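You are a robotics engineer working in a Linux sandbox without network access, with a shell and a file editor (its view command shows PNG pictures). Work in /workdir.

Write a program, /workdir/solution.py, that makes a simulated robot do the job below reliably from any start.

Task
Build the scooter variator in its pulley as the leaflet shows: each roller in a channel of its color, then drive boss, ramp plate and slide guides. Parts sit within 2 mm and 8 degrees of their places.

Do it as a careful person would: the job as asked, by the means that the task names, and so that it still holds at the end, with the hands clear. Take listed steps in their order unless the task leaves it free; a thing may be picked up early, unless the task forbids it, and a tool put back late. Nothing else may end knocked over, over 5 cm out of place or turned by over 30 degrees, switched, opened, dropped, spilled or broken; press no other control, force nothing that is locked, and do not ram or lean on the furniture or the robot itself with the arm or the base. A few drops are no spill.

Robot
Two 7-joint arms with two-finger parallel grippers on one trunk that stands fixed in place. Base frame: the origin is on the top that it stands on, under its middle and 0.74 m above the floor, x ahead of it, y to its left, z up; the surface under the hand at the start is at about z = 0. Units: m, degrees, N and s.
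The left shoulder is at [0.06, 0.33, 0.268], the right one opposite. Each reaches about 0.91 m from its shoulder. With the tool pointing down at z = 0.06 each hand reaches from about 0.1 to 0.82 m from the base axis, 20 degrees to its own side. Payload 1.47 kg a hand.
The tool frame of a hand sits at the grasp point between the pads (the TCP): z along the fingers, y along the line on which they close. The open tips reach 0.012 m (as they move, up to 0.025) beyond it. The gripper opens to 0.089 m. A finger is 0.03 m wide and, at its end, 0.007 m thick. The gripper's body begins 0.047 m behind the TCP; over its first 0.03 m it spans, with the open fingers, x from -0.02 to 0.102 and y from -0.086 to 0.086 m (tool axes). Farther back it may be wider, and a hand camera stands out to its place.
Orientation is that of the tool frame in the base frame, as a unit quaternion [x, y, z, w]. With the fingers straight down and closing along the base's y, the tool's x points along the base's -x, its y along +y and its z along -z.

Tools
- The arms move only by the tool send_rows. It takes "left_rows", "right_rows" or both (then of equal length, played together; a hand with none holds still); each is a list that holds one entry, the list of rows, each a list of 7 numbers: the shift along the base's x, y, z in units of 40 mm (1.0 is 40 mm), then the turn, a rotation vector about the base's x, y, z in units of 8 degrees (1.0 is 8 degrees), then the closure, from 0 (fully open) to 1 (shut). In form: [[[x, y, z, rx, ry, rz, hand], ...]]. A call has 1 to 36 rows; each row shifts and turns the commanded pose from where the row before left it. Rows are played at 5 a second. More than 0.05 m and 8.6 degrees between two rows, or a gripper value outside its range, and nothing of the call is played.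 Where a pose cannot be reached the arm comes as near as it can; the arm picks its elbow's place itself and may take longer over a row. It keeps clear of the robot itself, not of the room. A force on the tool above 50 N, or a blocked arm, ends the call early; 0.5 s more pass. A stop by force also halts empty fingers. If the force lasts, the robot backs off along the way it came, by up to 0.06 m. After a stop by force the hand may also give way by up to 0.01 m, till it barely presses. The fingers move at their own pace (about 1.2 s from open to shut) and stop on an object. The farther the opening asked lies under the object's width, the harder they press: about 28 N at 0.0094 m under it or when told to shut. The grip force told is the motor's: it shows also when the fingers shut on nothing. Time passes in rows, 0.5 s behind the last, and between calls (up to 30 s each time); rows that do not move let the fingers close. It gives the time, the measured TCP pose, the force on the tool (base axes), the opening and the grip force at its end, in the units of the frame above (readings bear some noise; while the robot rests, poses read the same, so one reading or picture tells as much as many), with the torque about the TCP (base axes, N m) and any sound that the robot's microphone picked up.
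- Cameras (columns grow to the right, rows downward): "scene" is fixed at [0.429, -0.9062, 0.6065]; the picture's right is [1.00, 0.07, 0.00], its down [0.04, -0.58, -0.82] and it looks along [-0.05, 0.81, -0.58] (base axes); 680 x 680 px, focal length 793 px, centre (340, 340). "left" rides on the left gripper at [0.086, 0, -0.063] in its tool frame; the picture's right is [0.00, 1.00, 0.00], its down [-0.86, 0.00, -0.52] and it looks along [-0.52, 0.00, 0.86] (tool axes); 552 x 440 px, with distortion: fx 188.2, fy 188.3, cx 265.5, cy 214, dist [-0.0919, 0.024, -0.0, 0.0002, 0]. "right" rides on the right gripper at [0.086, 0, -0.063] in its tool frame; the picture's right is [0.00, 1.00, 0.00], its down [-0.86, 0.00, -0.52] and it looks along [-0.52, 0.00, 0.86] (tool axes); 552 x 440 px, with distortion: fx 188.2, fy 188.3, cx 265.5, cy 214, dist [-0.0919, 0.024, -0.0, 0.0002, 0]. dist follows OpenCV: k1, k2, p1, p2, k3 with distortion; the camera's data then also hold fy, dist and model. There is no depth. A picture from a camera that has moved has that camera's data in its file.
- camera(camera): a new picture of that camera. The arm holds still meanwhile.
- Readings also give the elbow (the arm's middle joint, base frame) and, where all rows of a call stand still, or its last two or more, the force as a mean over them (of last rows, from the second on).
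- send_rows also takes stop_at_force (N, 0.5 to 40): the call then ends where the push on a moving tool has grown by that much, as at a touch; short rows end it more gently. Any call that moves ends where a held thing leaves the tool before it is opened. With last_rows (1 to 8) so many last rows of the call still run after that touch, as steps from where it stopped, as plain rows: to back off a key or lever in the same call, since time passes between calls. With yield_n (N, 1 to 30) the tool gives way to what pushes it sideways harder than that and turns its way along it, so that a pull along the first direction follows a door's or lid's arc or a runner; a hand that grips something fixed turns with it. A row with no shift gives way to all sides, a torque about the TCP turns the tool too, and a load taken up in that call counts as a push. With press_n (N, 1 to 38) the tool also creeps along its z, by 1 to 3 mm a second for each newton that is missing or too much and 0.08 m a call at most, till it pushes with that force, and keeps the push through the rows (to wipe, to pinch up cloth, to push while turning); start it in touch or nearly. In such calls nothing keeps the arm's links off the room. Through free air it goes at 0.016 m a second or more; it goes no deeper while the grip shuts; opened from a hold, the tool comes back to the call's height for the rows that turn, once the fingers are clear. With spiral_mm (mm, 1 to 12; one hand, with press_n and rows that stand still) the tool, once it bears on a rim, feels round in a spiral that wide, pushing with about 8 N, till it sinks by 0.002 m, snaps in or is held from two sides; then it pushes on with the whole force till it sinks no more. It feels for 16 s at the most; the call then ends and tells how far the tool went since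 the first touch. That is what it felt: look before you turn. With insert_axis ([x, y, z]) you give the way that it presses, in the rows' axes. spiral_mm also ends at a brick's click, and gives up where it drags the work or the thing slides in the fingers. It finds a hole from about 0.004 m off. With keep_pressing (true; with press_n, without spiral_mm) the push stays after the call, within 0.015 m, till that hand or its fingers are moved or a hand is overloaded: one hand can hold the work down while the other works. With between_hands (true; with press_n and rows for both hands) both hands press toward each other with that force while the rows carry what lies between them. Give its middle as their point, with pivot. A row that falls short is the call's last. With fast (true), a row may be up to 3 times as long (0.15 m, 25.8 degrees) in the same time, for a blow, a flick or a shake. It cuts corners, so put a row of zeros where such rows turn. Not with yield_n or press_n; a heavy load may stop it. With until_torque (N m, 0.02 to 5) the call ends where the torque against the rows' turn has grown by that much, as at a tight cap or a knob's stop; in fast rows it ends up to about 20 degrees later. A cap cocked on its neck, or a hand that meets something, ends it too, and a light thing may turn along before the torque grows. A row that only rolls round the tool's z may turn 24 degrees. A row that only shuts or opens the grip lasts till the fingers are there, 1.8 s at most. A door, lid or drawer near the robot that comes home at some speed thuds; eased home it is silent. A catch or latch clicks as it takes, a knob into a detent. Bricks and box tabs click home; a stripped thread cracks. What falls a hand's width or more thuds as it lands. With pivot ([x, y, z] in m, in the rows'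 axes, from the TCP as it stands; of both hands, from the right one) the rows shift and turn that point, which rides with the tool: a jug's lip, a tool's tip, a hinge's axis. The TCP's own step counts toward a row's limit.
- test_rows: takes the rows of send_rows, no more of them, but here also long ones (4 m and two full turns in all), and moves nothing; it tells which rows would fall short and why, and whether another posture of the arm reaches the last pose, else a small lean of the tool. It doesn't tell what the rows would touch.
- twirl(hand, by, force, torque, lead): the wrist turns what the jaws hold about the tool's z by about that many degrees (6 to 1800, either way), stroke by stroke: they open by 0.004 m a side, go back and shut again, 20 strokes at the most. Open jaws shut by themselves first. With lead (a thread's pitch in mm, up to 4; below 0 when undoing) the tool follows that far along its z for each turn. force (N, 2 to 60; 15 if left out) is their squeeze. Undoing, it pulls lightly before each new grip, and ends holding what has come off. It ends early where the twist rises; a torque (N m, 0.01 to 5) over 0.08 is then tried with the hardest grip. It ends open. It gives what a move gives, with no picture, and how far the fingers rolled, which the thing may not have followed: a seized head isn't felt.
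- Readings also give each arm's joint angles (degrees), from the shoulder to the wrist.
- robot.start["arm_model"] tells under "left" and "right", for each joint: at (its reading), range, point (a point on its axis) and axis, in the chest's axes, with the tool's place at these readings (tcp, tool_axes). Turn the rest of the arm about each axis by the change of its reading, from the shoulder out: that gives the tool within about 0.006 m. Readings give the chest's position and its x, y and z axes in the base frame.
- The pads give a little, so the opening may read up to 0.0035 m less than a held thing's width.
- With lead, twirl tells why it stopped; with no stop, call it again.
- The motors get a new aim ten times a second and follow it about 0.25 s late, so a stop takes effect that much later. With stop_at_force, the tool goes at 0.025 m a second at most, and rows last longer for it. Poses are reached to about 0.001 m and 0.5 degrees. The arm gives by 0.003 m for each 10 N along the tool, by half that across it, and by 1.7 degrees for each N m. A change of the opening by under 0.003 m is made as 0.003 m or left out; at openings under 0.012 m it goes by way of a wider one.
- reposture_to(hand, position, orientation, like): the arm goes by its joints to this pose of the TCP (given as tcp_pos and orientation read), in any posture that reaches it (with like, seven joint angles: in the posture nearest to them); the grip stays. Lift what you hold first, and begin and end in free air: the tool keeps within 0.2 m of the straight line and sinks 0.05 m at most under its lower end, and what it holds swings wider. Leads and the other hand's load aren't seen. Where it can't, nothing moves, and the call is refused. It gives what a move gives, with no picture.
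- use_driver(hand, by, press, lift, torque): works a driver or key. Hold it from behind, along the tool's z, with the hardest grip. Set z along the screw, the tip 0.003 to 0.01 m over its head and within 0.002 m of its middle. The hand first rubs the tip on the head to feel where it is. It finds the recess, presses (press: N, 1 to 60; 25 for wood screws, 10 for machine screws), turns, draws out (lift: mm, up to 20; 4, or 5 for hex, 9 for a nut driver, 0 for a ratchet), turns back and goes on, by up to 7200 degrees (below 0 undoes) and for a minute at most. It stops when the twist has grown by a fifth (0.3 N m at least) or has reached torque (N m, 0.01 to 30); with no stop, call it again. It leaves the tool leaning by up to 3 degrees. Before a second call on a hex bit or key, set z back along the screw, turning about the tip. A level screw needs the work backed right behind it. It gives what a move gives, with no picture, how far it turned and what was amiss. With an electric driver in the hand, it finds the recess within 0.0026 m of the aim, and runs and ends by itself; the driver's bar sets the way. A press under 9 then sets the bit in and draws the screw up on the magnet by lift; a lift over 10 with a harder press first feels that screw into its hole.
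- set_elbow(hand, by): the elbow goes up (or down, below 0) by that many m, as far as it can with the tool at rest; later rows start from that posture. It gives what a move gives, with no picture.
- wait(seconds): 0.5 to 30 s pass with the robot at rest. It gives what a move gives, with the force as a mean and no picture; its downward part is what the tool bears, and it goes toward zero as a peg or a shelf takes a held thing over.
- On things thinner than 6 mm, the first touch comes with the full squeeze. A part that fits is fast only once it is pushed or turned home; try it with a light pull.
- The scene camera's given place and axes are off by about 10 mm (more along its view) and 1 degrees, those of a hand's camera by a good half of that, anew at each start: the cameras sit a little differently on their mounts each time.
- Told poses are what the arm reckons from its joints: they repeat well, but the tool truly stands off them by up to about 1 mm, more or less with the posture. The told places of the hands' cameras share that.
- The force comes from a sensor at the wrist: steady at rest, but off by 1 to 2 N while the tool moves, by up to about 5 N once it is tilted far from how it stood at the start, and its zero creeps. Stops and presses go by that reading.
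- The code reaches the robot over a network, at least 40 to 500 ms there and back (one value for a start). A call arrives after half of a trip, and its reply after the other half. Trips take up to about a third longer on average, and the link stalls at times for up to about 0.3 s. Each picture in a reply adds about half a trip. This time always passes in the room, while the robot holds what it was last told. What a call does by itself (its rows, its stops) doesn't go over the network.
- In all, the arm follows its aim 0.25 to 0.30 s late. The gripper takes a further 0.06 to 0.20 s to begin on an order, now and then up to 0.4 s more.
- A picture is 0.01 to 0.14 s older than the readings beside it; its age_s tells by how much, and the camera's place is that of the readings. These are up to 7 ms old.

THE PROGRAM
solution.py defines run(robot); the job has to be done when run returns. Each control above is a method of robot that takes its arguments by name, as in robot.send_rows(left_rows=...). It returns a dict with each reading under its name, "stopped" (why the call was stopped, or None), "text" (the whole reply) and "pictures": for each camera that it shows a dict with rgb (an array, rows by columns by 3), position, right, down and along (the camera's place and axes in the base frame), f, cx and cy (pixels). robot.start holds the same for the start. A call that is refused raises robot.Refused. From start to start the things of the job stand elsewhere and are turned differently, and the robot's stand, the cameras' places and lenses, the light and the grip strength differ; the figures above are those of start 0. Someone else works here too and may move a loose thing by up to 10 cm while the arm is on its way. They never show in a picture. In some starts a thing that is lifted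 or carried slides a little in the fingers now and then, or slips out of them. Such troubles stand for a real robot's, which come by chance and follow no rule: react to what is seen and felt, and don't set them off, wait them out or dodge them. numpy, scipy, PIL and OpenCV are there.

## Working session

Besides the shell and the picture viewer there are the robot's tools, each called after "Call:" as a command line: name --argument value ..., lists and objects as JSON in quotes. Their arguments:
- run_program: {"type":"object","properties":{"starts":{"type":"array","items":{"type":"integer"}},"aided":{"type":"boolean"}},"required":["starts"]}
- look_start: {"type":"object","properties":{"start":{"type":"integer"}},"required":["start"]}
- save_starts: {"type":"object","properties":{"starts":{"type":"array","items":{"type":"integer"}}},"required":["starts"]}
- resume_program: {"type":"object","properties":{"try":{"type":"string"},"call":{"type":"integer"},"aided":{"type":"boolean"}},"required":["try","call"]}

Start 0 reads:
time: 0.0
left_tcp_pos: [0.463, -0.0017, 0.3484]
left_orientation: [-0.001, 1.0, 0.0, 0.0]
left_wrist_force: [0.0, 0.0, 0.0]
left_ft_torque: [0.0, 0.0, 0.0]
left_gripper_width: 0.0887
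left_finger_force: 0.0
left_joint angles: [28.5, 9.2, 12.3, 86.2, -2.0, 84.8, -139.1]
left_elbow: [0.1401, 0.274, 0.5491]
right_tcp_pos: [0.4014, -0.4004, 0.3026]
right_orientation: [-0.001, 1.0, 0.0, 0.0]
right_wrist_force: [0.0, 0.0, 0.0]
right_ft_torque: [0.0, 0.0, 0.0]
right_gripper_width: 0.0887
right_finger_force: 0.0
right_joint angles: [-54.2, -31.7, 33.3, 128.6, 17.1, 79.2, 151.6]
right_elbow: [0.015, -0.2181, 0.5398]
chest position: [-0.0001, -0.0001, 0.2678]
chest axes: [[1.0, 0.0002, 0.0], [-0.0002, 1.0, 0.0], [0.0, 0.0, 1.0]]
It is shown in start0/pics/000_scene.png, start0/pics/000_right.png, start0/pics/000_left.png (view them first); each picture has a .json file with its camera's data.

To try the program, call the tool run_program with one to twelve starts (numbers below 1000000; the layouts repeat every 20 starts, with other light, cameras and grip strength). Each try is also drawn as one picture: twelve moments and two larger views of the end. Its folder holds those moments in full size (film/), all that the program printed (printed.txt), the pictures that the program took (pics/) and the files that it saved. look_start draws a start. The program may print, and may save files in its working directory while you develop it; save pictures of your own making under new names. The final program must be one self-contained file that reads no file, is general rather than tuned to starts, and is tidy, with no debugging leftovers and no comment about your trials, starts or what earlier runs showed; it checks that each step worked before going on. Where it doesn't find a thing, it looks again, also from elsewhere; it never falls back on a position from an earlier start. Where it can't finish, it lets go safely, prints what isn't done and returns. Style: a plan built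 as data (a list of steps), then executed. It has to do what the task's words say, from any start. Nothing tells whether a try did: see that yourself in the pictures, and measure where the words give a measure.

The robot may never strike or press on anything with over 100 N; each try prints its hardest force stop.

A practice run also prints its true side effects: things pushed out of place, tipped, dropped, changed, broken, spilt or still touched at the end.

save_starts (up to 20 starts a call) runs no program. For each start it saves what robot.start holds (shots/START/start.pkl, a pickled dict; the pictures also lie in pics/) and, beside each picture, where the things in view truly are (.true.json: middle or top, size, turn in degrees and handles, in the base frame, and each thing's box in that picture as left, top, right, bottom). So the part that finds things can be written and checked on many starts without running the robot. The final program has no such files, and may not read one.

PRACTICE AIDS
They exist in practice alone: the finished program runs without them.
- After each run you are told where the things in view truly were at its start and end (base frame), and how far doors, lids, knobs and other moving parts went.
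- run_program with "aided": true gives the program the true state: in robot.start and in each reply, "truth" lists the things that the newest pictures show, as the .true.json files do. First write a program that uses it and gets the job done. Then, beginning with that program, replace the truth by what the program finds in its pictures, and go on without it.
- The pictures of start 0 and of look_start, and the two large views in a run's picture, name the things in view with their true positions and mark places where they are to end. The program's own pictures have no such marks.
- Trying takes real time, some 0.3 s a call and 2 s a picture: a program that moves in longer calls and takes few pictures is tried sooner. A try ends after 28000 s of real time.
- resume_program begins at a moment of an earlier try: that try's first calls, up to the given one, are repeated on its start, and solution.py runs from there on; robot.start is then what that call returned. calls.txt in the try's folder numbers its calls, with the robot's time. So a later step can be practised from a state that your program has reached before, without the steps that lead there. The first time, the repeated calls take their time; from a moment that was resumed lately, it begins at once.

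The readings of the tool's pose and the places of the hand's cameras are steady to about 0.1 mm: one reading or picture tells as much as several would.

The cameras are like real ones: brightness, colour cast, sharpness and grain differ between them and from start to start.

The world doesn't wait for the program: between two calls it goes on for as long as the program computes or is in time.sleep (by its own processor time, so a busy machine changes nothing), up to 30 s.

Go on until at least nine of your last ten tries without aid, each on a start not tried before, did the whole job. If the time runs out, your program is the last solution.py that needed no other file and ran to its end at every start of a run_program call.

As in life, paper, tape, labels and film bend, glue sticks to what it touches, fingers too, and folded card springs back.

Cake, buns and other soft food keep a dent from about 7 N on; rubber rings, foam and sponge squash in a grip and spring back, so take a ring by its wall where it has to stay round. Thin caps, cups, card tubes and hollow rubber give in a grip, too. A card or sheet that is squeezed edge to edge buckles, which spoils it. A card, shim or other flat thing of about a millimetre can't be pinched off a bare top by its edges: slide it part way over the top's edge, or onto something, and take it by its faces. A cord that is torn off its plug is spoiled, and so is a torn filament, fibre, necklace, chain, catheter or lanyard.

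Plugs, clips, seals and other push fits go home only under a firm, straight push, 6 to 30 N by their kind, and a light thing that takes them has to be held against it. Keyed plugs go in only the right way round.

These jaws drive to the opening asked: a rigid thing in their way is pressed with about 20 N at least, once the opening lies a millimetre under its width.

```bash
cd /workdir; ls -laR . | head -50; nproc; free -g; python3 -V; python3 -c "import cv2, scipy, numpy; print(cv2.__version__, scipy.__version__, numpy.__version__)"
```

```text
.:
total 16
drwxr-xr-x  4 agent agent 4096 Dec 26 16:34 .
drwxr-xr-x 22 root  root  4096 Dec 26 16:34 ..
drwxr-xr-x  2 agent agent 4096 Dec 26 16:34 pics
drwxr-xr-x  3 agent agent 4096 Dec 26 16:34 start0

./pics:
total 8
drwxr-xr-x 2 agent agent 4096 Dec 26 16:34 .
drwxr-xr-x 4 agent agent 4096 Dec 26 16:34 ..

./start0:
total 12
drwxr-xr-x 3 agent agent 4096 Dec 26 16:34 .
drwxr-xr-x 4 agent agent 4096 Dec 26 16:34 ..
drwxr-xr-x 2 agent agent 4096 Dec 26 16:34 pics

./start0/pics:
total 1372
drwxr-xr-x 2 agent agent   4096 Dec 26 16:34 .
drwxr-xr-x 3 agent agent   4096 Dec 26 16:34 ..
-rw-r--r-- 1 agent agent    271 Jan  1  1970 000_left.json
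-rw-r--r-- 1 agent agent 315029 Jan  1  1970 000_left.png
-rw-r--r-- 1 agent agent    271 Jan  1  1970 000_right.json
-rw-r--r-- 1 agent agent 386350 Jan  1  1970 000_right.png
-rw-r--r-- 1 agent agent    197 Jan  1  1970 000_scene.json
-rw-r--r-- 1 agent agent 678236 Jan  1  1970 000_scene.png
2
               total        used        free      shared  buff/cache   available
Mem:               3           0           3           0           0           3
Swap:              0           0           0
Python 3.13.15
4.12.0 1.16.1 2.3.5
```

View /workdir/start0/pics/000_scene.png

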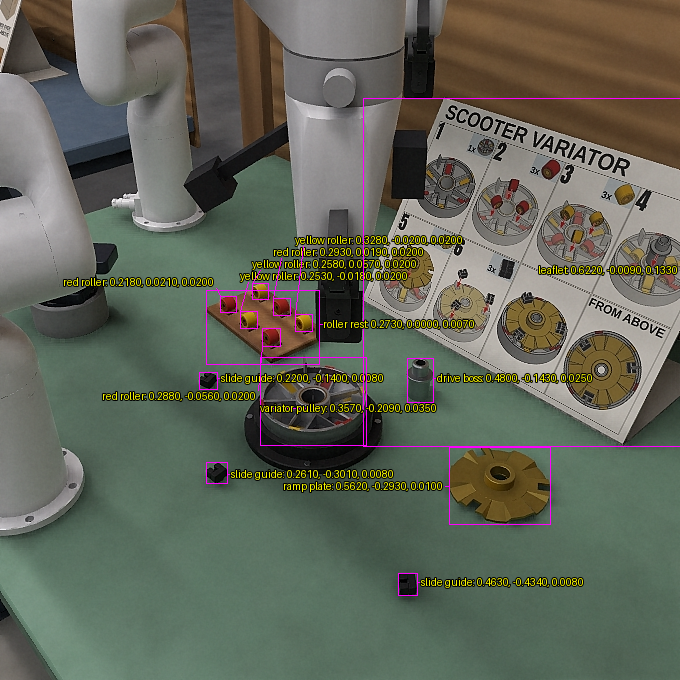

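View /workdir/start0/pics/000_left.png

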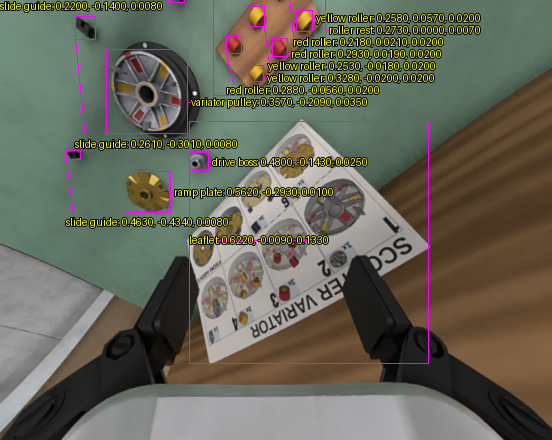

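View /workdir/start0/pics/000_right.png

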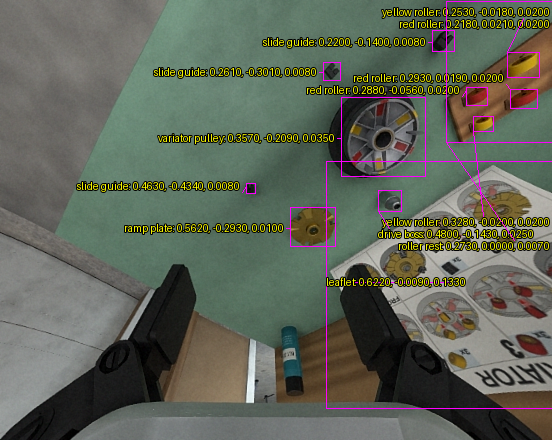

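Call:
save_starts --starts '[0,1,2,3,4,5,6,7,8,9,10,11,12,13,14,15,16,17,18,19]'

```text
shots/0: start.pkl, pics/000_scene.true.json, pics/000_right.true.json, pics/000_left.true.json
shots/1: start.pkl, pics/000_scene.true.json, pics/000_right.true.json, pics/000_left.true.json
shots/2: start.pkl, pics/000_scene.true.json, pics/000_right.true.json, pics/000_left.true.json
shots/3: start.pkl, pics/000_scene.true.json, pics/000_right.true.json, pics/000_left.true.json
shots/4: start.pkl, pics/000_scene.true.json, pics/000_right.true.json, pics/000_left.true.json
shots/5: start.pkl, pics/000_scene.true.json, pics/000_right.true.json, pics/000_left.true.json
shots/6: start.pkl, pics/000_scene.true.json, pics/000_right.true.json, pics/000_left.true.json
shots/7: start.pkl, pics/000_scene.true.json, pics/000_right.true.json, pics/000_left.true.json
shots/8: start.pkl, pics/000_scene.true.json, pics/000_right.true.json, pics/000_left.true.json
shots/9: start.pkl, pics/000_scene.true.json, pics/000_right.true.json, pics/000_left.true.json
shots/10: start.pkl, pics/000_scene.true.json, pics/000_right.true.json, pics/000_left.true.json
shots/11: start.pkl, pics/000_scene.true.json, pics/000_right.true.json, pics/000_left.true.json
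shots/12: start.pkl, pics/000_scene.true.json, pics/000_right.true.json, pics/000_left.true.json
shots/13: start.pkl, pics/000_scene.true.json, pics/000_right.true.json, pics/000_left.true.json
shots/14: start.pkl, pics/000_scene.true.json, pics/000_right.true.json, pics/000_left.true.json
shots/15: start.pkl, pics/000_scene.true.json, pics/000_right.true.json, pics/000_left.true.json
shots/16: start.pkl, pics/000_scene.true.json, pics/000_right.true.json, pics/000_left.true.json
shots/17: start.pkl, pics/000_scene.true.json, pics/000_right.true.json, pics/000_left.true.json
shots/18: start.pkl, pics/000_scene.true.json, pics/000_right.true.json, pics/000_left.true.json
shots/19: start.pkl, pics/000_scene.true.json, pics/000_right.true.json, pics/000_left.true.json
```

```bash
cd /workdir; cat start0/pics/*.json; ls -R shots | head -30
```

```text
{"position": [0.3762, -0.0012, 0.4111], "right": [0.0009, 1.0, 0.0008], "down": [0.8555, -0.0011, 0.5179], "along": [0.5179, 0.0001, -0.8555], "f": 188.2, "cx": 265.5, "cy": 214.0, "fy": 188.3, "dist": [-0.0919, 0.024, -0.0, 0.0002, 0], "model": "radial", "age_s": 0.033}{"position": [0.3157, -0.4007, 0.3655], "right": [0.0015, 1.0, 0.0006], "down": [0.8552, -0.0016, 0.5184], "along": [0.5184, -0.0002, -0.8552], "f": 188.2, "cx": 265.5, "cy": 214.0, "fy": 188.3, "dist": [-0.0919, 0.024, -0.0, 0.0002, 0], "model": "radial", "age_s": 0.05}{"position": [0.429, -0.9062, 0.6065], "right": [0.9978, 0.0666, 0.0], "down": [0.0385, -0.5766, -0.8161], "along": [-0.0543, 0.8143, -0.5779], "f": 793.4, "cx": 340.0, "cy": 340.0, "age_s": 0.092}shots:
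0
1
10
11
12
13
14
15
16
17
18
19
2
3
4
5
6
7
8
9

shots/0:
pics
start.pkl

shots/0/pics:
000_left.json
000_left.png
000_left.true.json
```

```bash
cd /workdir; cat shots/0/pics/000_scene.true.json; echo; python3 -c "
import pickle
d=pickle.load(open('shots/0/start.pkl','rb'))
for k,v in d.items():
    if k=='pictures':
        for c,p in v.items(): print(c,{a:(b if a!='rgb' else b.shape) for a,b in p.items()})
    else: print(k,':',v)
"
```

```text
{"time_s": 0.0, "things": [{"name": "red roller", "centre": [0.218, 0.021, 0.02], "size": [0.02, 0.02, 0.015], "yaw": -48.0, "tilt": 90, "foot_top_z": [0.009, 0.031], "box": [220, 296, 236, 312]}, {"name": "yellow roller", "centre": [0.253, -0.018, 0.02], "size": [0.02, 0.02, 0.015], "yaw": -48.0, "tilt": 90, "foot_top_z": [0.009, 0.031], "box": [240, 311, 257, 328]}, {"name": "red roller", "centre": [0.288, -0.056, 0.02], "size": [0.02, 0.02, 0.015], "yaw": -48.0, "tilt": 90, "foot_top_z": [0.009, 0.031], "box": [262, 328, 280, 346]}, {"name": "yellow roller", "centre": [0.258, 0.057, 0.02], "size": [0.02, 0.02, 0.015], "yaw": -48.0, "tilt": 90, "foot_top_z": [0.009, 0.031], "box": [252, 283, 268, 299]}, {"name": "red roller", "centre": [0.293, 0.019, 0.02], "size": [0.02, 0.02, 0.015], "yaw": -48.0, "tilt": 90, "foot_top_z": [0.009, 0.031], "box": [273, 298, 290, 315]}, {"name": "yellow roller", "centre": [0.328, -0.02, 0.02], "size": [0.02, 0.02, 0.015], "yaw": -48.0, "tilt": 90, "foot_top_z": [0.009, 0.031], "box": [295, 314, 312, 331]}, {"name": "drive boss", "centre": [0.48, -0.143, 0.025], "size": [0.032, 0.032, 0.05], "yaw": 144.0, "tilt": 0, "foot_top_z": [0.0, 0.05], "box": [407, 358, 433, 402]}, {"name": "ramp plate", "centre": [0.562, -0.293, 0.01], "size": [0.106, 0.106, 0.019], "yaw": -159.0, "tilt": 0, "foot_top_z":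 [0.0, 0.019], "box": [449, 447, 550, 524]}, {"name": "slide guide", "centre": [0.22, -0.14, 0.008], "size": [0.015, 0.017, 0.015], "yaw": 153.0, "tilt": 0, "foot_top_z": [0.0, 0.015], "box": [199, 372, 217, 389]}, {"name": "slide guide", "centre": [0.261, -0.301, 0.008], "size": [0.015, 0.017, 0.015], "yaw": 139.0, "tilt": 0, "foot_top_z": [0.0, 0.015], "box": [206, 462, 227, 483]}, {"name": "slide guide", "centre": [0.463, -0.434, 0.008], "size": [0.015, 0.017, 0.015], "yaw": -175.0, "tilt": 0, "foot_top_z": [0.0, 0.015], "box": [398, 573, 417, 595]}, {"name": "leaflet", "centre": [0.622, -0.009, 0.133], "size": [0.42, 0.193, 0.265], "yaw": -44.0, "tilt": 0, "foot_top_z": [0.0, 0.265], "box": [363, 98, 680, 446]}, {"name": "variator pulley", "centre": [0.357, -0.209, 0.035], "size": [0.12, 0.12, 0.05], "yaw": -45.0, "tilt": 0, "foot_top_z": [0.01, 0.06], "box": [260, 357, 366, 445]}, {"name": "roller rest", "centre": [0.273, 0.0, 0.007], "size": [0.16, 0.096, 0.014], "yaw": -48.0, "tilt": 0, "foot_top_z": [0.0, 0.014], "box": [206, 290, 319, 364]}]}
stopped : None
text : time: 0.0
left_tcp_pos: [0.463, -0.0017, 0.3484]
left_orientation: [-0.001, 1.0, 0.0, 0.0]
left_wrist_force: [0.0, 0.0, 0.0]
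left_ft_torque: [0.0, 0.0, 0.0]
left_gripper_width: 0.0887
left_finger_force: 0.0
left_joint angles: [28.5, 9.2, 12.3, 86.2, -2.0, 84.8, -139.1]
left_elbow: [0.1401, 0.274, 0.5491]
right_tcp_pos: [0.4014, -0.4004, 0.3026]
right_orientation: [-0.001, 1.0, 0.0, 0.0]
right_wrist_force: [0.0, 0.0, 0.0]
right_ft_torque: [0.0, 0.0, 0.0]
right_gripper_width: 0.0887
right_finger_force: 0.0
right_joint angles: [-54.2, -31.7, 33.3, 128.6, 17.1, 79.2, 151.6]
right_elbow: [0.015, -0.2181, 0.5398]
chest position: [-0.0001, -0.0001, 0.2678]
chest axes: [[1.0, 0.0002, 0.0], [-0.0002, 1.0, 0.0], [0.0, 0.0, 1.0]]
time : 0.0
left_tcp_pos : [0.463, -0.0017, 0.3484]
left_orientation : [-0.001, 1.0, 0.0, 0.0]
left_wrist_force : [0.0, 0.0, 0.0]
left_ft_torque : [0.0, 0.0, 0.0]
left_gripper_width : 0.0887
left_finger_force : 0.0
left_joint angles : [28.5, 9.2, 12.3, 86.2, -2.0, 84.8, -139.1]
left_elbow : [0.1401, 0.274, 0.5491]
right_tcp_pos : [0.4014, -0.4004, 0.3026]
right_orientation : [-0.001, 1.0, 0.0, 0.0]
right_wrist_force : [0.0, 0.0, 0.0]
right_ft_torque : [0.0, 0.0, 0.0]
right_gripper_width : 0.0887
right_finger_force : 0.0
right_joint angles : [-54.2, -31.7, 33.3, 128.6, 17.1, 79.2, 151.6]
right_elbow : [0.015, -0.2181, 0.5398]
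chest position : [-0.0001, -0.0001, 0.2678]
chest axes : [[1.0, 0.0002, 0.0], [-0.0002, 1.0, 0.0], [0.0, 0.0, 1.0]]
scene {'position': array([ 0.429 , -0.9062,  0.6065]), 'right': array([0.9978, 0.0666, 0.    ]), 'down': array([ 0.0385, -0.5766, -0.8161]), 'along': array([-0.0543,  0.8143, -0.5779]), 'f': 793.4, 'cx': 340.0, 'cy': 340.0, 'age_s': 0.092, 'rgb': (680, 680, 3)}
right {'position': array([ 0.3157, -0.4007,  0.3655]), 'right': array([1.5e-03, 1.0e+00, 6.0e-04]), 'down': array([ 0.8552, -0.0016,  0.5184]), 'along': array([ 5.184e-01, -2.000e-04, -8.552e-01]), 'f': 188.2, 'cx': 265.5, 'cy': 214.0, 'fy': 188.3, 'dist': array([-0.0919,  0.024 , -0.    ,  0.0002,  0.    ]), 'model': 'radial', 'age_s': 0.05, 'rgb': (440, 552, 3)}
left {'position': array([ 0.3762, -0.0012,  0.4111]), 'right': array([9.e-04, 1.e+00, 8.e-04]), 'down': array([ 0.8555, -0.0011,  0.5179]), 'along': array([ 5.179e-01,  1.000e-04, -8.555e-01]), 'f': 188.2, 'cx': 265.5, 'cy': 214.0, 'fy': 188.3, 'dist': array([-0.0919,  0.024 , -0.    ,  0.0002,  0.    ]), 'model': 'radial', 'age_s': 0.033, 'rgb': (440, 552, 3)}
arm_model : {'left': {'at': [28.48, 9.21, 12.33, 86.21, -1.96, 84.79, -139.09], 'range': [[-175.0, 175.0], [-116.0, 118.0], [-175.0, 175.0], [-3.0, 181.0], [-175.0, 175.0], [-95.0, 178.0], [-175.0, 175.0]], 'point': [[0.06, 0.33, 0.0], [0.06, 0.33, 0.0], [0.1012, 0.3076, 0.2893], [0.1404, 0.2736, 0.2811], [0.4055, 0.048, 0.3271], [0.4055, 0.048, 0.3271], [0.463, -0.0017, 0.2301]], 'axis': [[0.0, 0.0, -1.0], [0.4769, 0.879, 0.0], [-0.1406, 0.0763, -0.9871], [0.6512, 0.7581, -0.0342], [-0.7534, 0.6512, 0.0907], [0.6539, 0.7566, -0.0001], [0.0, 0.0001, 1.0]], 'slides': [False, False, False, False, False, False, False], 'tcp': [0.463, -0.0017, 0.0804], 'tool_axes': [[-1.0, -0.0012, 0.0],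 [-0.0012, 1.0, -0.0001], [0.0, -0.0001, -1.0]]}, 'right': {'at': [-54.21, -31.73, 33.3, 128.56, 17.1, 79.21, 151.64], 'range': [[-175.0, 175.0], [-116.0, 118.0], [-175.0, 175.0], [-3.0, 181.0], [-175.0, 175.0], [-95.0, 178.0], [-175.0, 175.0]], 'point': [[0.06, -0.33, 0.0], [0.06, -0.33, 0.0], [-0.0301, -0.205, 0.2492], [0.0151, -0.2184, 0.2723], [0.3343, -0.3644, 0.2813], [0.3343, -0.3644, 0.2813], [0.4013, -0.4005, 0.1843]], 'axis': [[0.0, 0.0, 1.0], [0.8111, 0.5848, 0.0], [-0.3076, 0.4266, 0.8505], [0.4049, 0.8676, -0.2887], [0.8651, -0.4657, -0.1864], [0.4741, 0.8805, 0.0001], [0.0009, -0.0004, -1.0]], 'slides': [False, False, False, False, False, False, False], 'tcp': [0.4015, -0.4005, 0.0345], 'tool_axes': [[-1.0, -0.001, -0.0009], [-0.001, 1.0, -0.0004], [0.0009, -0.0004, -1.0]]}}
```

```bash
cd /workdir; python3 -c "
import cv2
im=cv2.imread('shots/0/pics/000_scene.png')
cv2.imwrite('/tmp/a.png',cv2.resize(im[90:450,355:680],None,fx=4,fy=4,interpolation=cv2.INTER_CUBIC))
cv2.imwrite('/tmp/b.png',cv2.resize(im[270:610,190:560],None,fx=4,fy=4,interpolation=cv2.INTER_CUBIC))
"
```

```text
(no output)
```

View /tmp/a.png

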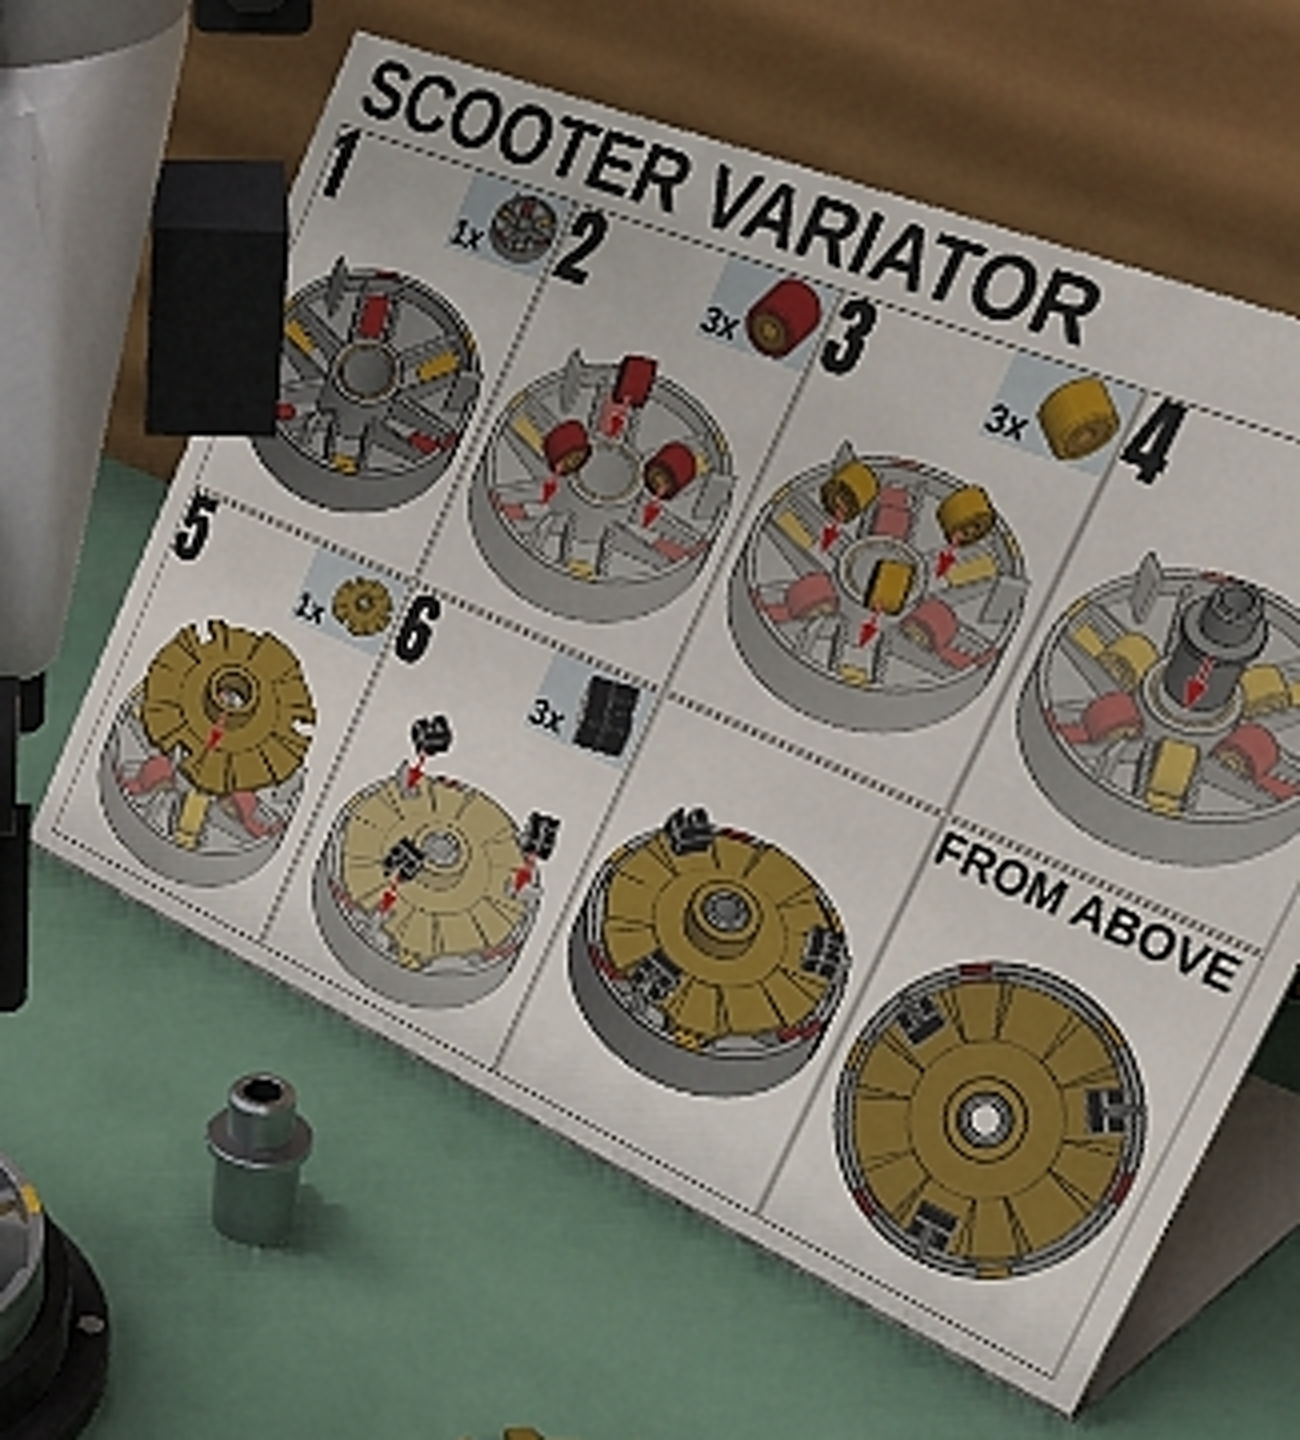

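View /tmp/b.png

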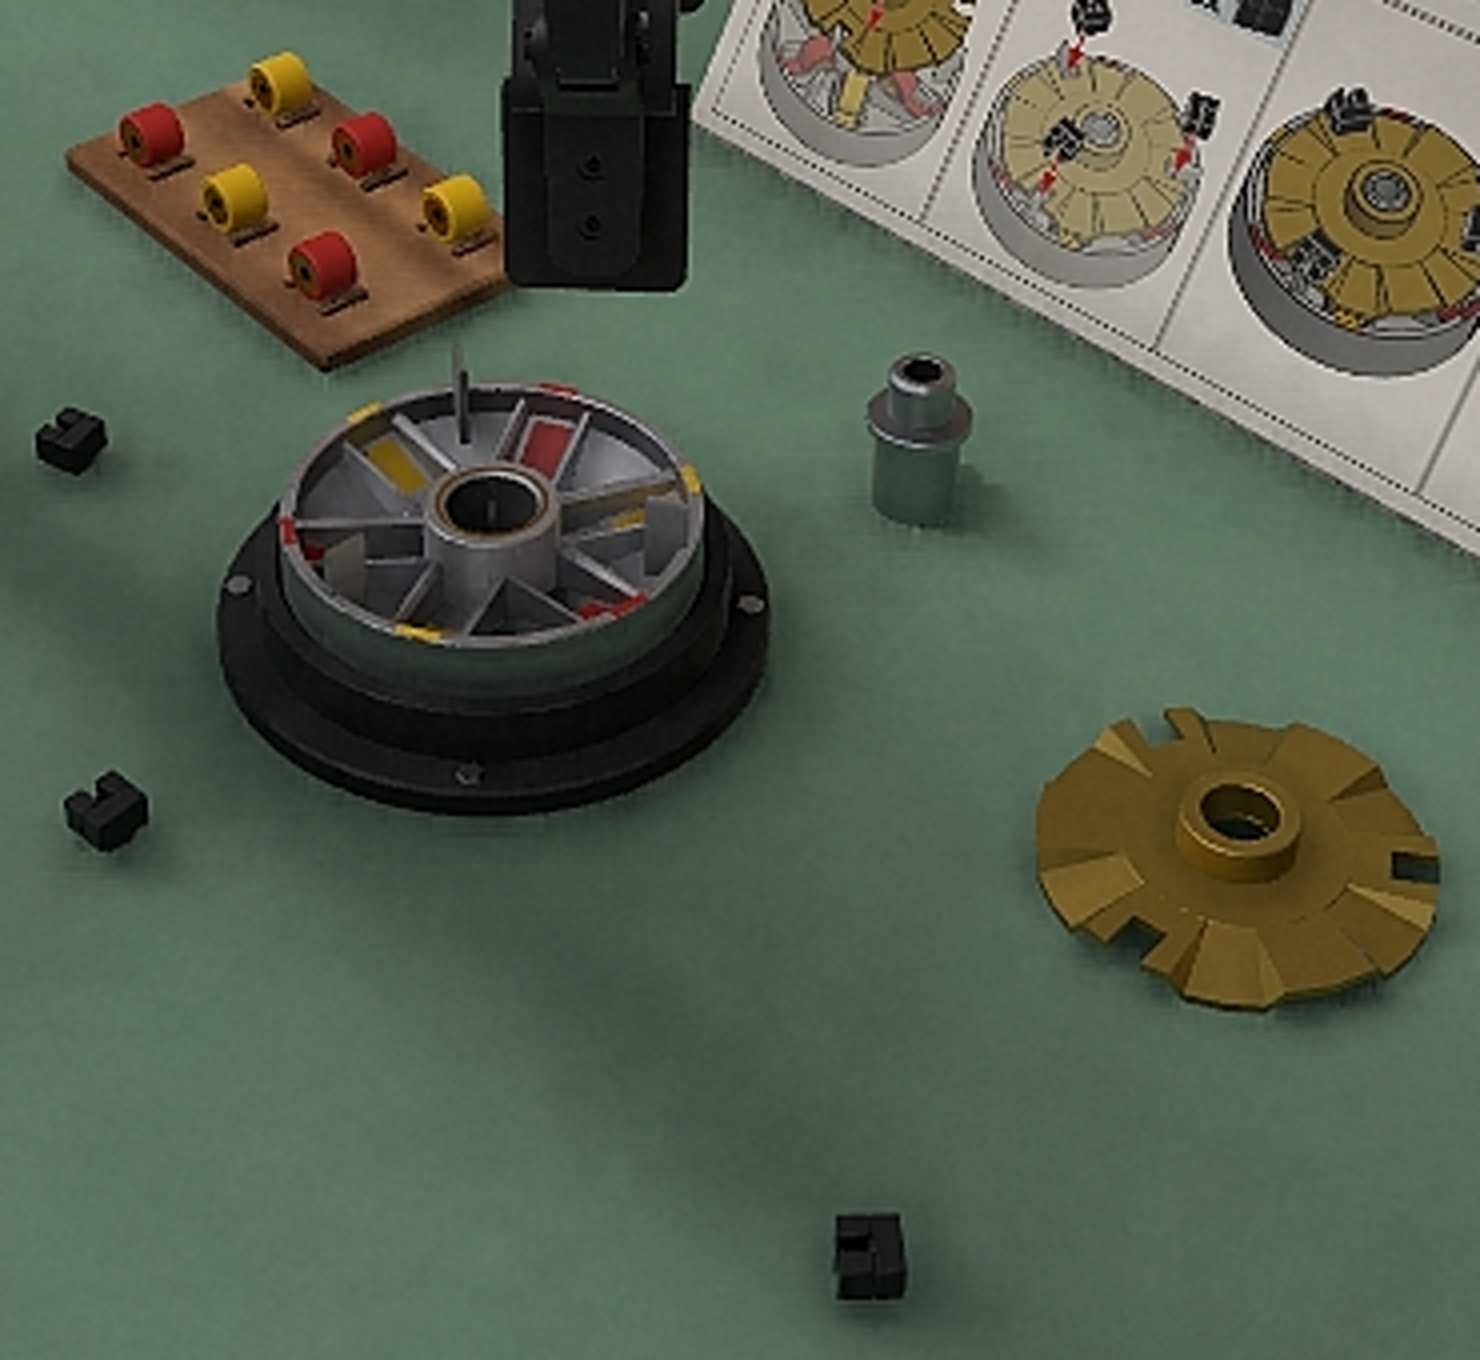

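```bash
cd /workdir; cat > /tmp/m.py <<'E'
import cv2,numpy as np,json,pickle
for cam,n in (('scene',4),('right',4)):
  for part in range(2):
    ims=[cv2.imread(f'shots/{i}/pics/000_{cam}.png') for i in range(part*10,part*10+10)]
    ims=[cv2.putText(cv2.resize(im,None,fx=.7,fy=.7,interpolation=cv2.INTER_AREA) if cam=='scene' else im,str(part*10+i),(5,25),0,.8,(0,255,255),2) for i,im in enumerate(ims)]
    ims+= [np.zeros_like(ims[0])]*2
    cv2.imwrite(f'/tmp/m_{cam}{part}.png',np.vstack([np.hstack(ims[r*4:r*4+4]) for r in range(3)]))
for i in range(20):
    th={}
    for cam in ('scene','left','right'):
        for t in json.load(open(f'shots/{i}/pics/000_{cam}.true.json'))['things']:
            th.setdefault((t['name'],tuple(t['centre'])),t)
    d=pickle.load(open(f'shots/{i}/start.pkl','rb'))
    print(i,d['left_tcp_pos'],d['right_tcp_pos'],d['pictures']['scene']['position'],d['pictures']['right']['f'],d['pictures']['right']['dist'],d['pictures']['right']['rgb'].shape)
    print('   ',' | '.join(f"{t['name'][:3]+t['name'].split()[-1][:2]} {t['centre'][0]:.2f},{t['centre'][1]:.2f},{t['centre'][2]:.3f} y{t['yaw']:.0f}" for t in th.values() if 'roller' not in t['name'] or 'rest' in t['name']))
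    print('   ',set((t['name'],tuple(t['size'])) for t in th.values()) if i<4 else '')
E
python3 /tmp/m.py
```

```text
0 [0.463, -0.0017, 0.3484] [0.4014, -0.4004, 0.3026] [ 0.429  -0.9062  0.6065] 188.2 [-0.0919  0.024  -0.      0.0002  0.    ] (440, 552, 3)
    dribo 0.48,-0.14,0.025 y144 | rampl 0.56,-0.29,0.010 y-159 | sligu 0.22,-0.14,0.008 y153 | sligu 0.26,-0.30,0.008 y139 | sligu 0.46,-0.43,0.008 y-175 | leale 0.62,-0.01,0.133 y-44 | varpu 0.36,-0.21,0.035 y-45 | rolre 0.27,0.00,0.007 y-48
    {('red roller', (0.02, 0.02, 0.015)), ('ramp plate', (0.106, 0.106, 0.019)), ('leaflet', (0.42, 0.193, 0.265)), ('variator pulley', (0.12, 0.12, 0.05)), ('roller rest', (0.16, 0.096, 0.014)), ('yellow roller', (0.02, 0.02, 0.015)), ('drive boss', (0.032, 0.032, 0.05)), ('slide guide', (0.015, 0.017, 0.015))}
1 [0.382, 0.5143, 0.3123] [0.4627, 0.0161, 0.2662] [0.0746 0.791  0.7308] 188.2 [-0.0919  0.024  -0.      0.0002  0.    ] (440, 552, 3)
    dribo 0.19,0.34,0.025 y83 | rampl 0.20,-0.09,0.010 y-13 | sligu 0.33,-0.05,0.008 y-63 | sligu 0.31,-0.25,0.008 y101 | leale 0.58,0.16,0.133 y-101 | varpu 0.26,0.15,0.035 y-90 | rolre 0.32,0.34,0.007 y-81
    {('red roller', (0.02, 0.02, 0.015)), ('ramp plate', (0.106, 0.106, 0.019)), ('leaflet', (0.42, 0.193, 0.265)), ('variator pulley', (0.12, 0.12, 0.05)), ('roller rest', (0.16, 0.096, 0.014)), ('yellow roller', (0.02, 0.02, 0.015)), ('drive boss', (0.032, 0.032, 0.05)), ('slide guide', (0.015, 0.017, 0.015))}
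2 [0.0682, 0.7302, 0.3649] [0.4621, 0.0259, 0.3499] [ 0.2115 -0.7064  0.4876] 188.2 [-0.0919  0.024  -0.      0.0002  0.    ] (440, 552, 3)
    dribo 0.23,-0.16,0.025 y84 | rampl 0.31,-0.04,0.010 y153 | sligu 0.18,0.13,0.008 y66 | sligu 0.20,0.04,0.008 y-18 | sligu 0.28,-0.25,0.008 y161 | leale 0.60,0.23,0.133 y-75 | varpu 0.30,0.15,0.035 y-90
    {('red roller', (0.02, 0.02, 0.015)), ('ramp plate', (0.106, 0.106, 0.019)), ('leaflet', (0.42, 0.193, 0.265)), ('variator pulley', (0.12, 0.12, 0.05)), ('yellow roller', (0.02, 0.02, 0.015)), ('drive boss', (0.032, 0.032, 0.05)), ('slide guide', (0.015, 0.017, 0.015))}
3 [0.372, 0.4997, 0.3254] [0.4972, 0.028, 0.2864] [0.1502 1.1048 0.9084] 188.2 [-0.0919  0.024  -0.      0.0002  0.    ] (440, 552, 3)
    dribo 0.14,0.17,0.025 y-111 | rampl 0.29,-0.03,0.010 y76 | sligu 0.20,-0.20,0.008 y44 | sligu 0.27,-0.13,0.008 y-86 | sligu 0.15,0.09,0.008 y92 | leale 0.56,0.18,0.133 y-108 | rolre 0.29,0.35,0.007 y-124 | varpu 0.26,0.15,0.035 y-90
    {('red roller', (0.02, 0.02, 0.015)), ('ramp plate', (0.106, 0.106, 0.019)), ('leaflet', (0.42, 0.193, 0.265)), ('roller rest', (0.16, 0.096, 0.014)), ('variator pulley', (0.12, 0.12, 0.05)), ('yellow roller', (0.02, 0.02, 0.015)), ('drive boss', (0.032, 0.032, 0.05)), ('slide guide', (0.015, 0.017, 0.015))}
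4 [0.3525, 0.3846, 0.3393] [0.3861, 0.0628, 0.3319] [-0.1852 -0.3012  0.8169] 188.2 [-0.0919  0.024  -0.      0.0002  0.    ] (440, 552, 3)
    dribo 0.21,-0.18,0.025 y13 | rampl 0.13,-0.04,0.010 y108 | sligu 0.42,0.24,0.008 y-110 | sligu 0.15,0.11,0.008 y-99 | sligu 0.23,-0.00,0.008 y24 | leale 0.58,0.17,0.133 y-97 | varpu 0.26,0.15,0.035 y-90 | rolre 0.24,0.35,0.007 y-73
    
5 [0.4619, -0.031, 0.2557] [0.387, -0.51, 0.2991] [-0.2029 -0.084   0.7669] 188.2 [-0.0919  0.024  -0.      0.0002  0.    ] (440, 552, 3)
    dribo 0.28,-0.27,0.025 y54 | rampl 0.42,-0.41,0.010 y43 | sligu 0.50,-0.25,0.008 y-96 | sligu 0.25,-0.17,0.008 y-42 | sligu 0.47,-0.20,0.008 y-79 | leale 0.54,-0.02,0.133 y-38 | varpu 0.36,-0.21,0.035 y-45 | rolre 0.20,-0.07,0.007 y-41
    
6 [0.3189, 0.4285, 0.3655] [0.3913, 0.0286, 0.3269] [ 0.033  -0.0486  1.0208] 188.2 [-0.0919  0.024  -0.      0.0002  0.    ] (440, 552, 3)
    dribo 0.09,0.16,0.025 y152 | rampl 0.27,-0.17,0.010 y91 | sligu 0.32,-0.05,0.008 y146 | sligu 0.34,0.10,0.008 y-87 | sligu 0.10,0.03,0.008 y-52 | leale 0.53,0.02,0.133 y-81 | varpu 0.20,0.10,0.035 y-90 | rolre 0.25,0.30,0.007 y-87
    
7 [0.3976, 0.503, 0.2808] [0.3889, 0.0406, 0.3517] [0.3416 1.0363 0.3874] 188.2 [-0.0919  0.024  -0.      0.0002  0.    ] (440, 552, 3)
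    dribo 0.12,-0.12,0.025 y-38 | rampl 0.29,0.05,0.010 y109 | sligu 0.17,-0.05,0.008 y8 | sligu 0.17,0.14,0.008 y131 | sligu 0.16,0.19,0.008 y-104 | leale 0.49,-0.05,0.133 y-133 | rolre 0.47,0.40,0.007 y-103 | varpu 0.36,0.21,0.035 y-135
    
8 [0.4077, 0.5147, 0.3037] [0.3855, 0.0701, 0.3313] [0.4114 1.1113 0.4964] 188.2 [-0.0919  0.024  -0.      0.0002  0.    ] (440, 552, 3)
    dribo 0.12,-0.04,0.025 y113 | rampl 0.21,0.13,0.010 y-27 | sligu 0.11,0.06,0.008 y84 | sligu 0.17,0.39,0.008 y73 | sligu 0.39,0.13,0.008 y-49 | leale 0.51,0.01,0.133 y-135 | rolre 0.44,0.51,0.007 y-114 | varpu 0.36,0.28,0.035 y-135
    
9 [0.3804, 0.5155, 0.2959] [0.4625, 0.0072, 0.3089] [0.6092 0.813  0.7514] 188.2 [-0.0919  0.024  -0.      0.0002  0.    ] (440, 552, 3)
    dribo 0.56,0.19,0.025 y-136 | rampl 0.20,0.06,0.010 y17 | sligu 0.47,0.14,0.008 y32 | sligu 0.32,-0.00,0.008 y-58 | leale 0.64,0.02,0.133 y-146 | rolre 0.42,0.39,0.007 y-126 | varpu 0.36,0.21,0.035 y-135
    
10 [0.4004, 0.5005, 0.2756] [0.3874, 0.0573, 0.3544] [-0.0596  0.6635  0.7545] 188.2 [-0.0919  0.024  -0.      0.0002  0.    ] (440, 552, 3)
    dribo 0.42,0.18,0.025 y178 | rampl 0.39,-0.18,0.010 y11 | sligu 0.40,0.05,0.008 y-16 | sligu 0.16,-0.13,0.008 y-151 | sligu 0.31,0.03,0.008 y-66 | rolre 0.33,0.36,0.007 y-106 | varpu 0.30,0.15,0.035 y-90 | leale 0.62,0.09,0.133 y-89
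    
11 [0.1868, 0.7098, 0.3345] [0.3869, 0.0596, 0.3534] [-0.2994 -0.2086  0.8531] 188.2 [-0.0919  0.024  -0.      0.0002  0.    ] (440, 552, 3)
    dribo 0.10,-0.03,0.025 y-3 | rampl 0.31,-0.11,0.010 y-23 | sligu 0.17,0.04,0.008 y47 | sligu 0.19,-0.18,0.008 y177 | sligu 0.34,0.11,0.008 y-127 | leale 0.51,0.05,0.133 y-88 | varpu 0.20,0.15,0.035 y-90
    
12 [0.4234, 0.4811, 0.268] [0.46, 0.0504, 0.2565] [0.0644 0.0893 1.0646] 188.2 [-0.0919  0.024  -0.      0.0002  0.    ] (440, 552, 3)
    dribo 0.13,0.14,0.025 y-92 | rampl 0.33,-0.22,0.010 y81 | sligu 0.22,-0.13,0.008 y152 | sligu 0.39,0.01,0.008 y150 | sligu 0.35,-0.12,0.008 y85 | leale 0.59,0.08,0.133 y-83 | rolre 0.34,0.34,0.007 y-104 | varpu 0.26,0.10,0.035 y-90
    
13 [0.3892, -0.0452, 0.3308] [0.3296, -0.4668, 0.3648] [ 0.8509 -1.358   0.3991] 188.2 [-0.0919  0.024  -0.      0.0002  0.    ] (440, 552, 3)
    dribo 0.53,-0.25,0.025 y-26 | rampl 0.52,-0.41,0.010 y-7 | sligu 0.49,-0.52,0.008 y-81 | sligu 0.27,-0.45,0.008 y172 | sligu 0.33,-0.57,0.008 y-160 | leale 0.61,-0.11,0.133 y-50 | varpu 0.36,-0.28,0.035 y-45 | rolre 0.13,-0.17,0.007 y-53
    
14 [0.3727, 0.5321, 0.2978] [0.3891, 0.0436, 0.3376] [-0.279  -0.3516  0.7356] 188.2 [-0.0919  0.024  -0.      0.0002  0.    ] (440, 552, 3)
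    dribo 0.38,0.12,0.025 y-104 | rampl 0.32,-0.10,0.010 y93 | sligu 0.11,0.08,0.008 y-56 | sligu 0.06,-0.15,0.008 y-26 | sligu 0.20,-0.21,0.008 y-42 | leale 0.59,0.08,0.133 y-94 | varpu 0.26,0.10,0.035 y-90 | rolre 0.28,0.31,0.007 y-92
    
15 [0.4082, 0.3451, 0.2622] [0.3906, -0.0286, 0.2938] [-0.0954 -0.3448  0.8531] 188.2 [-0.0919  0.024  -0.      0.0002  0.    ] (440, 552, 3)
    dribo 0.15,-0.19,0.025 y-147 | rampl 0.28,-0.04,0.010 y109 | sligu 0.24,-0.14,0.008 y89 | sligu 0.18,0.03,0.008 y-179 | sligu 0.28,-0.15,0.008 y108 | rolre 0.33,0.32,0.007 y-61 | leale 0.58,0.09,0.133 y-90 | varpu 0.26,0.15,0.035 y-90
    
16 [0.3879, -0.0548, 0.2817] [0.3355, -0.5076, 0.3647] [ 0.5168 -1.0902  0.6939] 188.2 [-0.0919  0.024  -0.      0.0002  0.    ] (440, 552, 3)
    dribo 0.49,-0.68,0.025 y-176 | rampl 0.49,-0.41,0.010 y128 | sligu 0.22,-0.38,0.008 y33 | sligu 0.63,-0.33,0.008 y172 | sligu 0.63,-0.47,0.008 y-128 | leale 0.46,-0.10,0.133 y-48 | varpu 0.36,-0.28,0.035 y-45 | rolre 0.16,-0.12,0.007 y-66
    
17 [0.3301, 0.3245, 0.3541] [0.4628, -0.0084, 0.2767] [-0.4534  1.9878  0.5855] 188.2 [-0.0919  0.024  -0.      0.0002  0.    ] (440, 552, 3)
    dribo 0.11,-0.01,0.025 y-167 | rampl 0.33,-0.23,0.010 y173 | sligu 0.36,0.13,0.008 y-71 | sligu 0.25,-0.09,0.008 y-92 | sligu 0.37,-0.14,0.008 y-138 | leale 0.53,0.03,0.133 y-92 | rolre 0.32,0.28,0.007 y-103 | varpu 0.20,0.10,0.035 y-90
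    
18 [0.3716, 0.5051, 0.3639] [0.3844, 0.0737, 0.3339] [-0.0572  0.0344  1.0745] 188.2 [-0.0919  0.024  -0.      0.0002  0.    ] (440, 552, 3)
    dribo 0.09,0.15,0.025 y-54 | rampl 0.15,-0.17,0.010 y143 | sligu 0.13,-0.02,0.008 y-84 | sligu 0.33,-0.09,0.008 y155 | sligu 0.35,-0.03,0.008 y-171 | leale 0.52,-0.00,0.133 y-84 | varpu 0.20,0.10,0.035 y-90 | rolre 0.28,0.33,0.007 y-100
    
19 [0.4235, 0.481, 0.3035] [0.4628, -0.0074, 0.3593] [0.205  0.3838 1.0444] 188.2 [-0.0919  0.024  -0.      0.0002  0.    ] (440, 552, 3)
    dribo 0.24,-0.06,0.025 y83 | rampl 0.25,0.10,0.010 y37 | sligu 0.42,0.11,0.008 y81 | sligu 0.15,-0.01,0.008 y168 | leale 0.64,0.07,0.133 y-136 | rolre 0.51,0.30,0.007 y-159 | varpu 0.36,0.21,0.035 y-135
    
```

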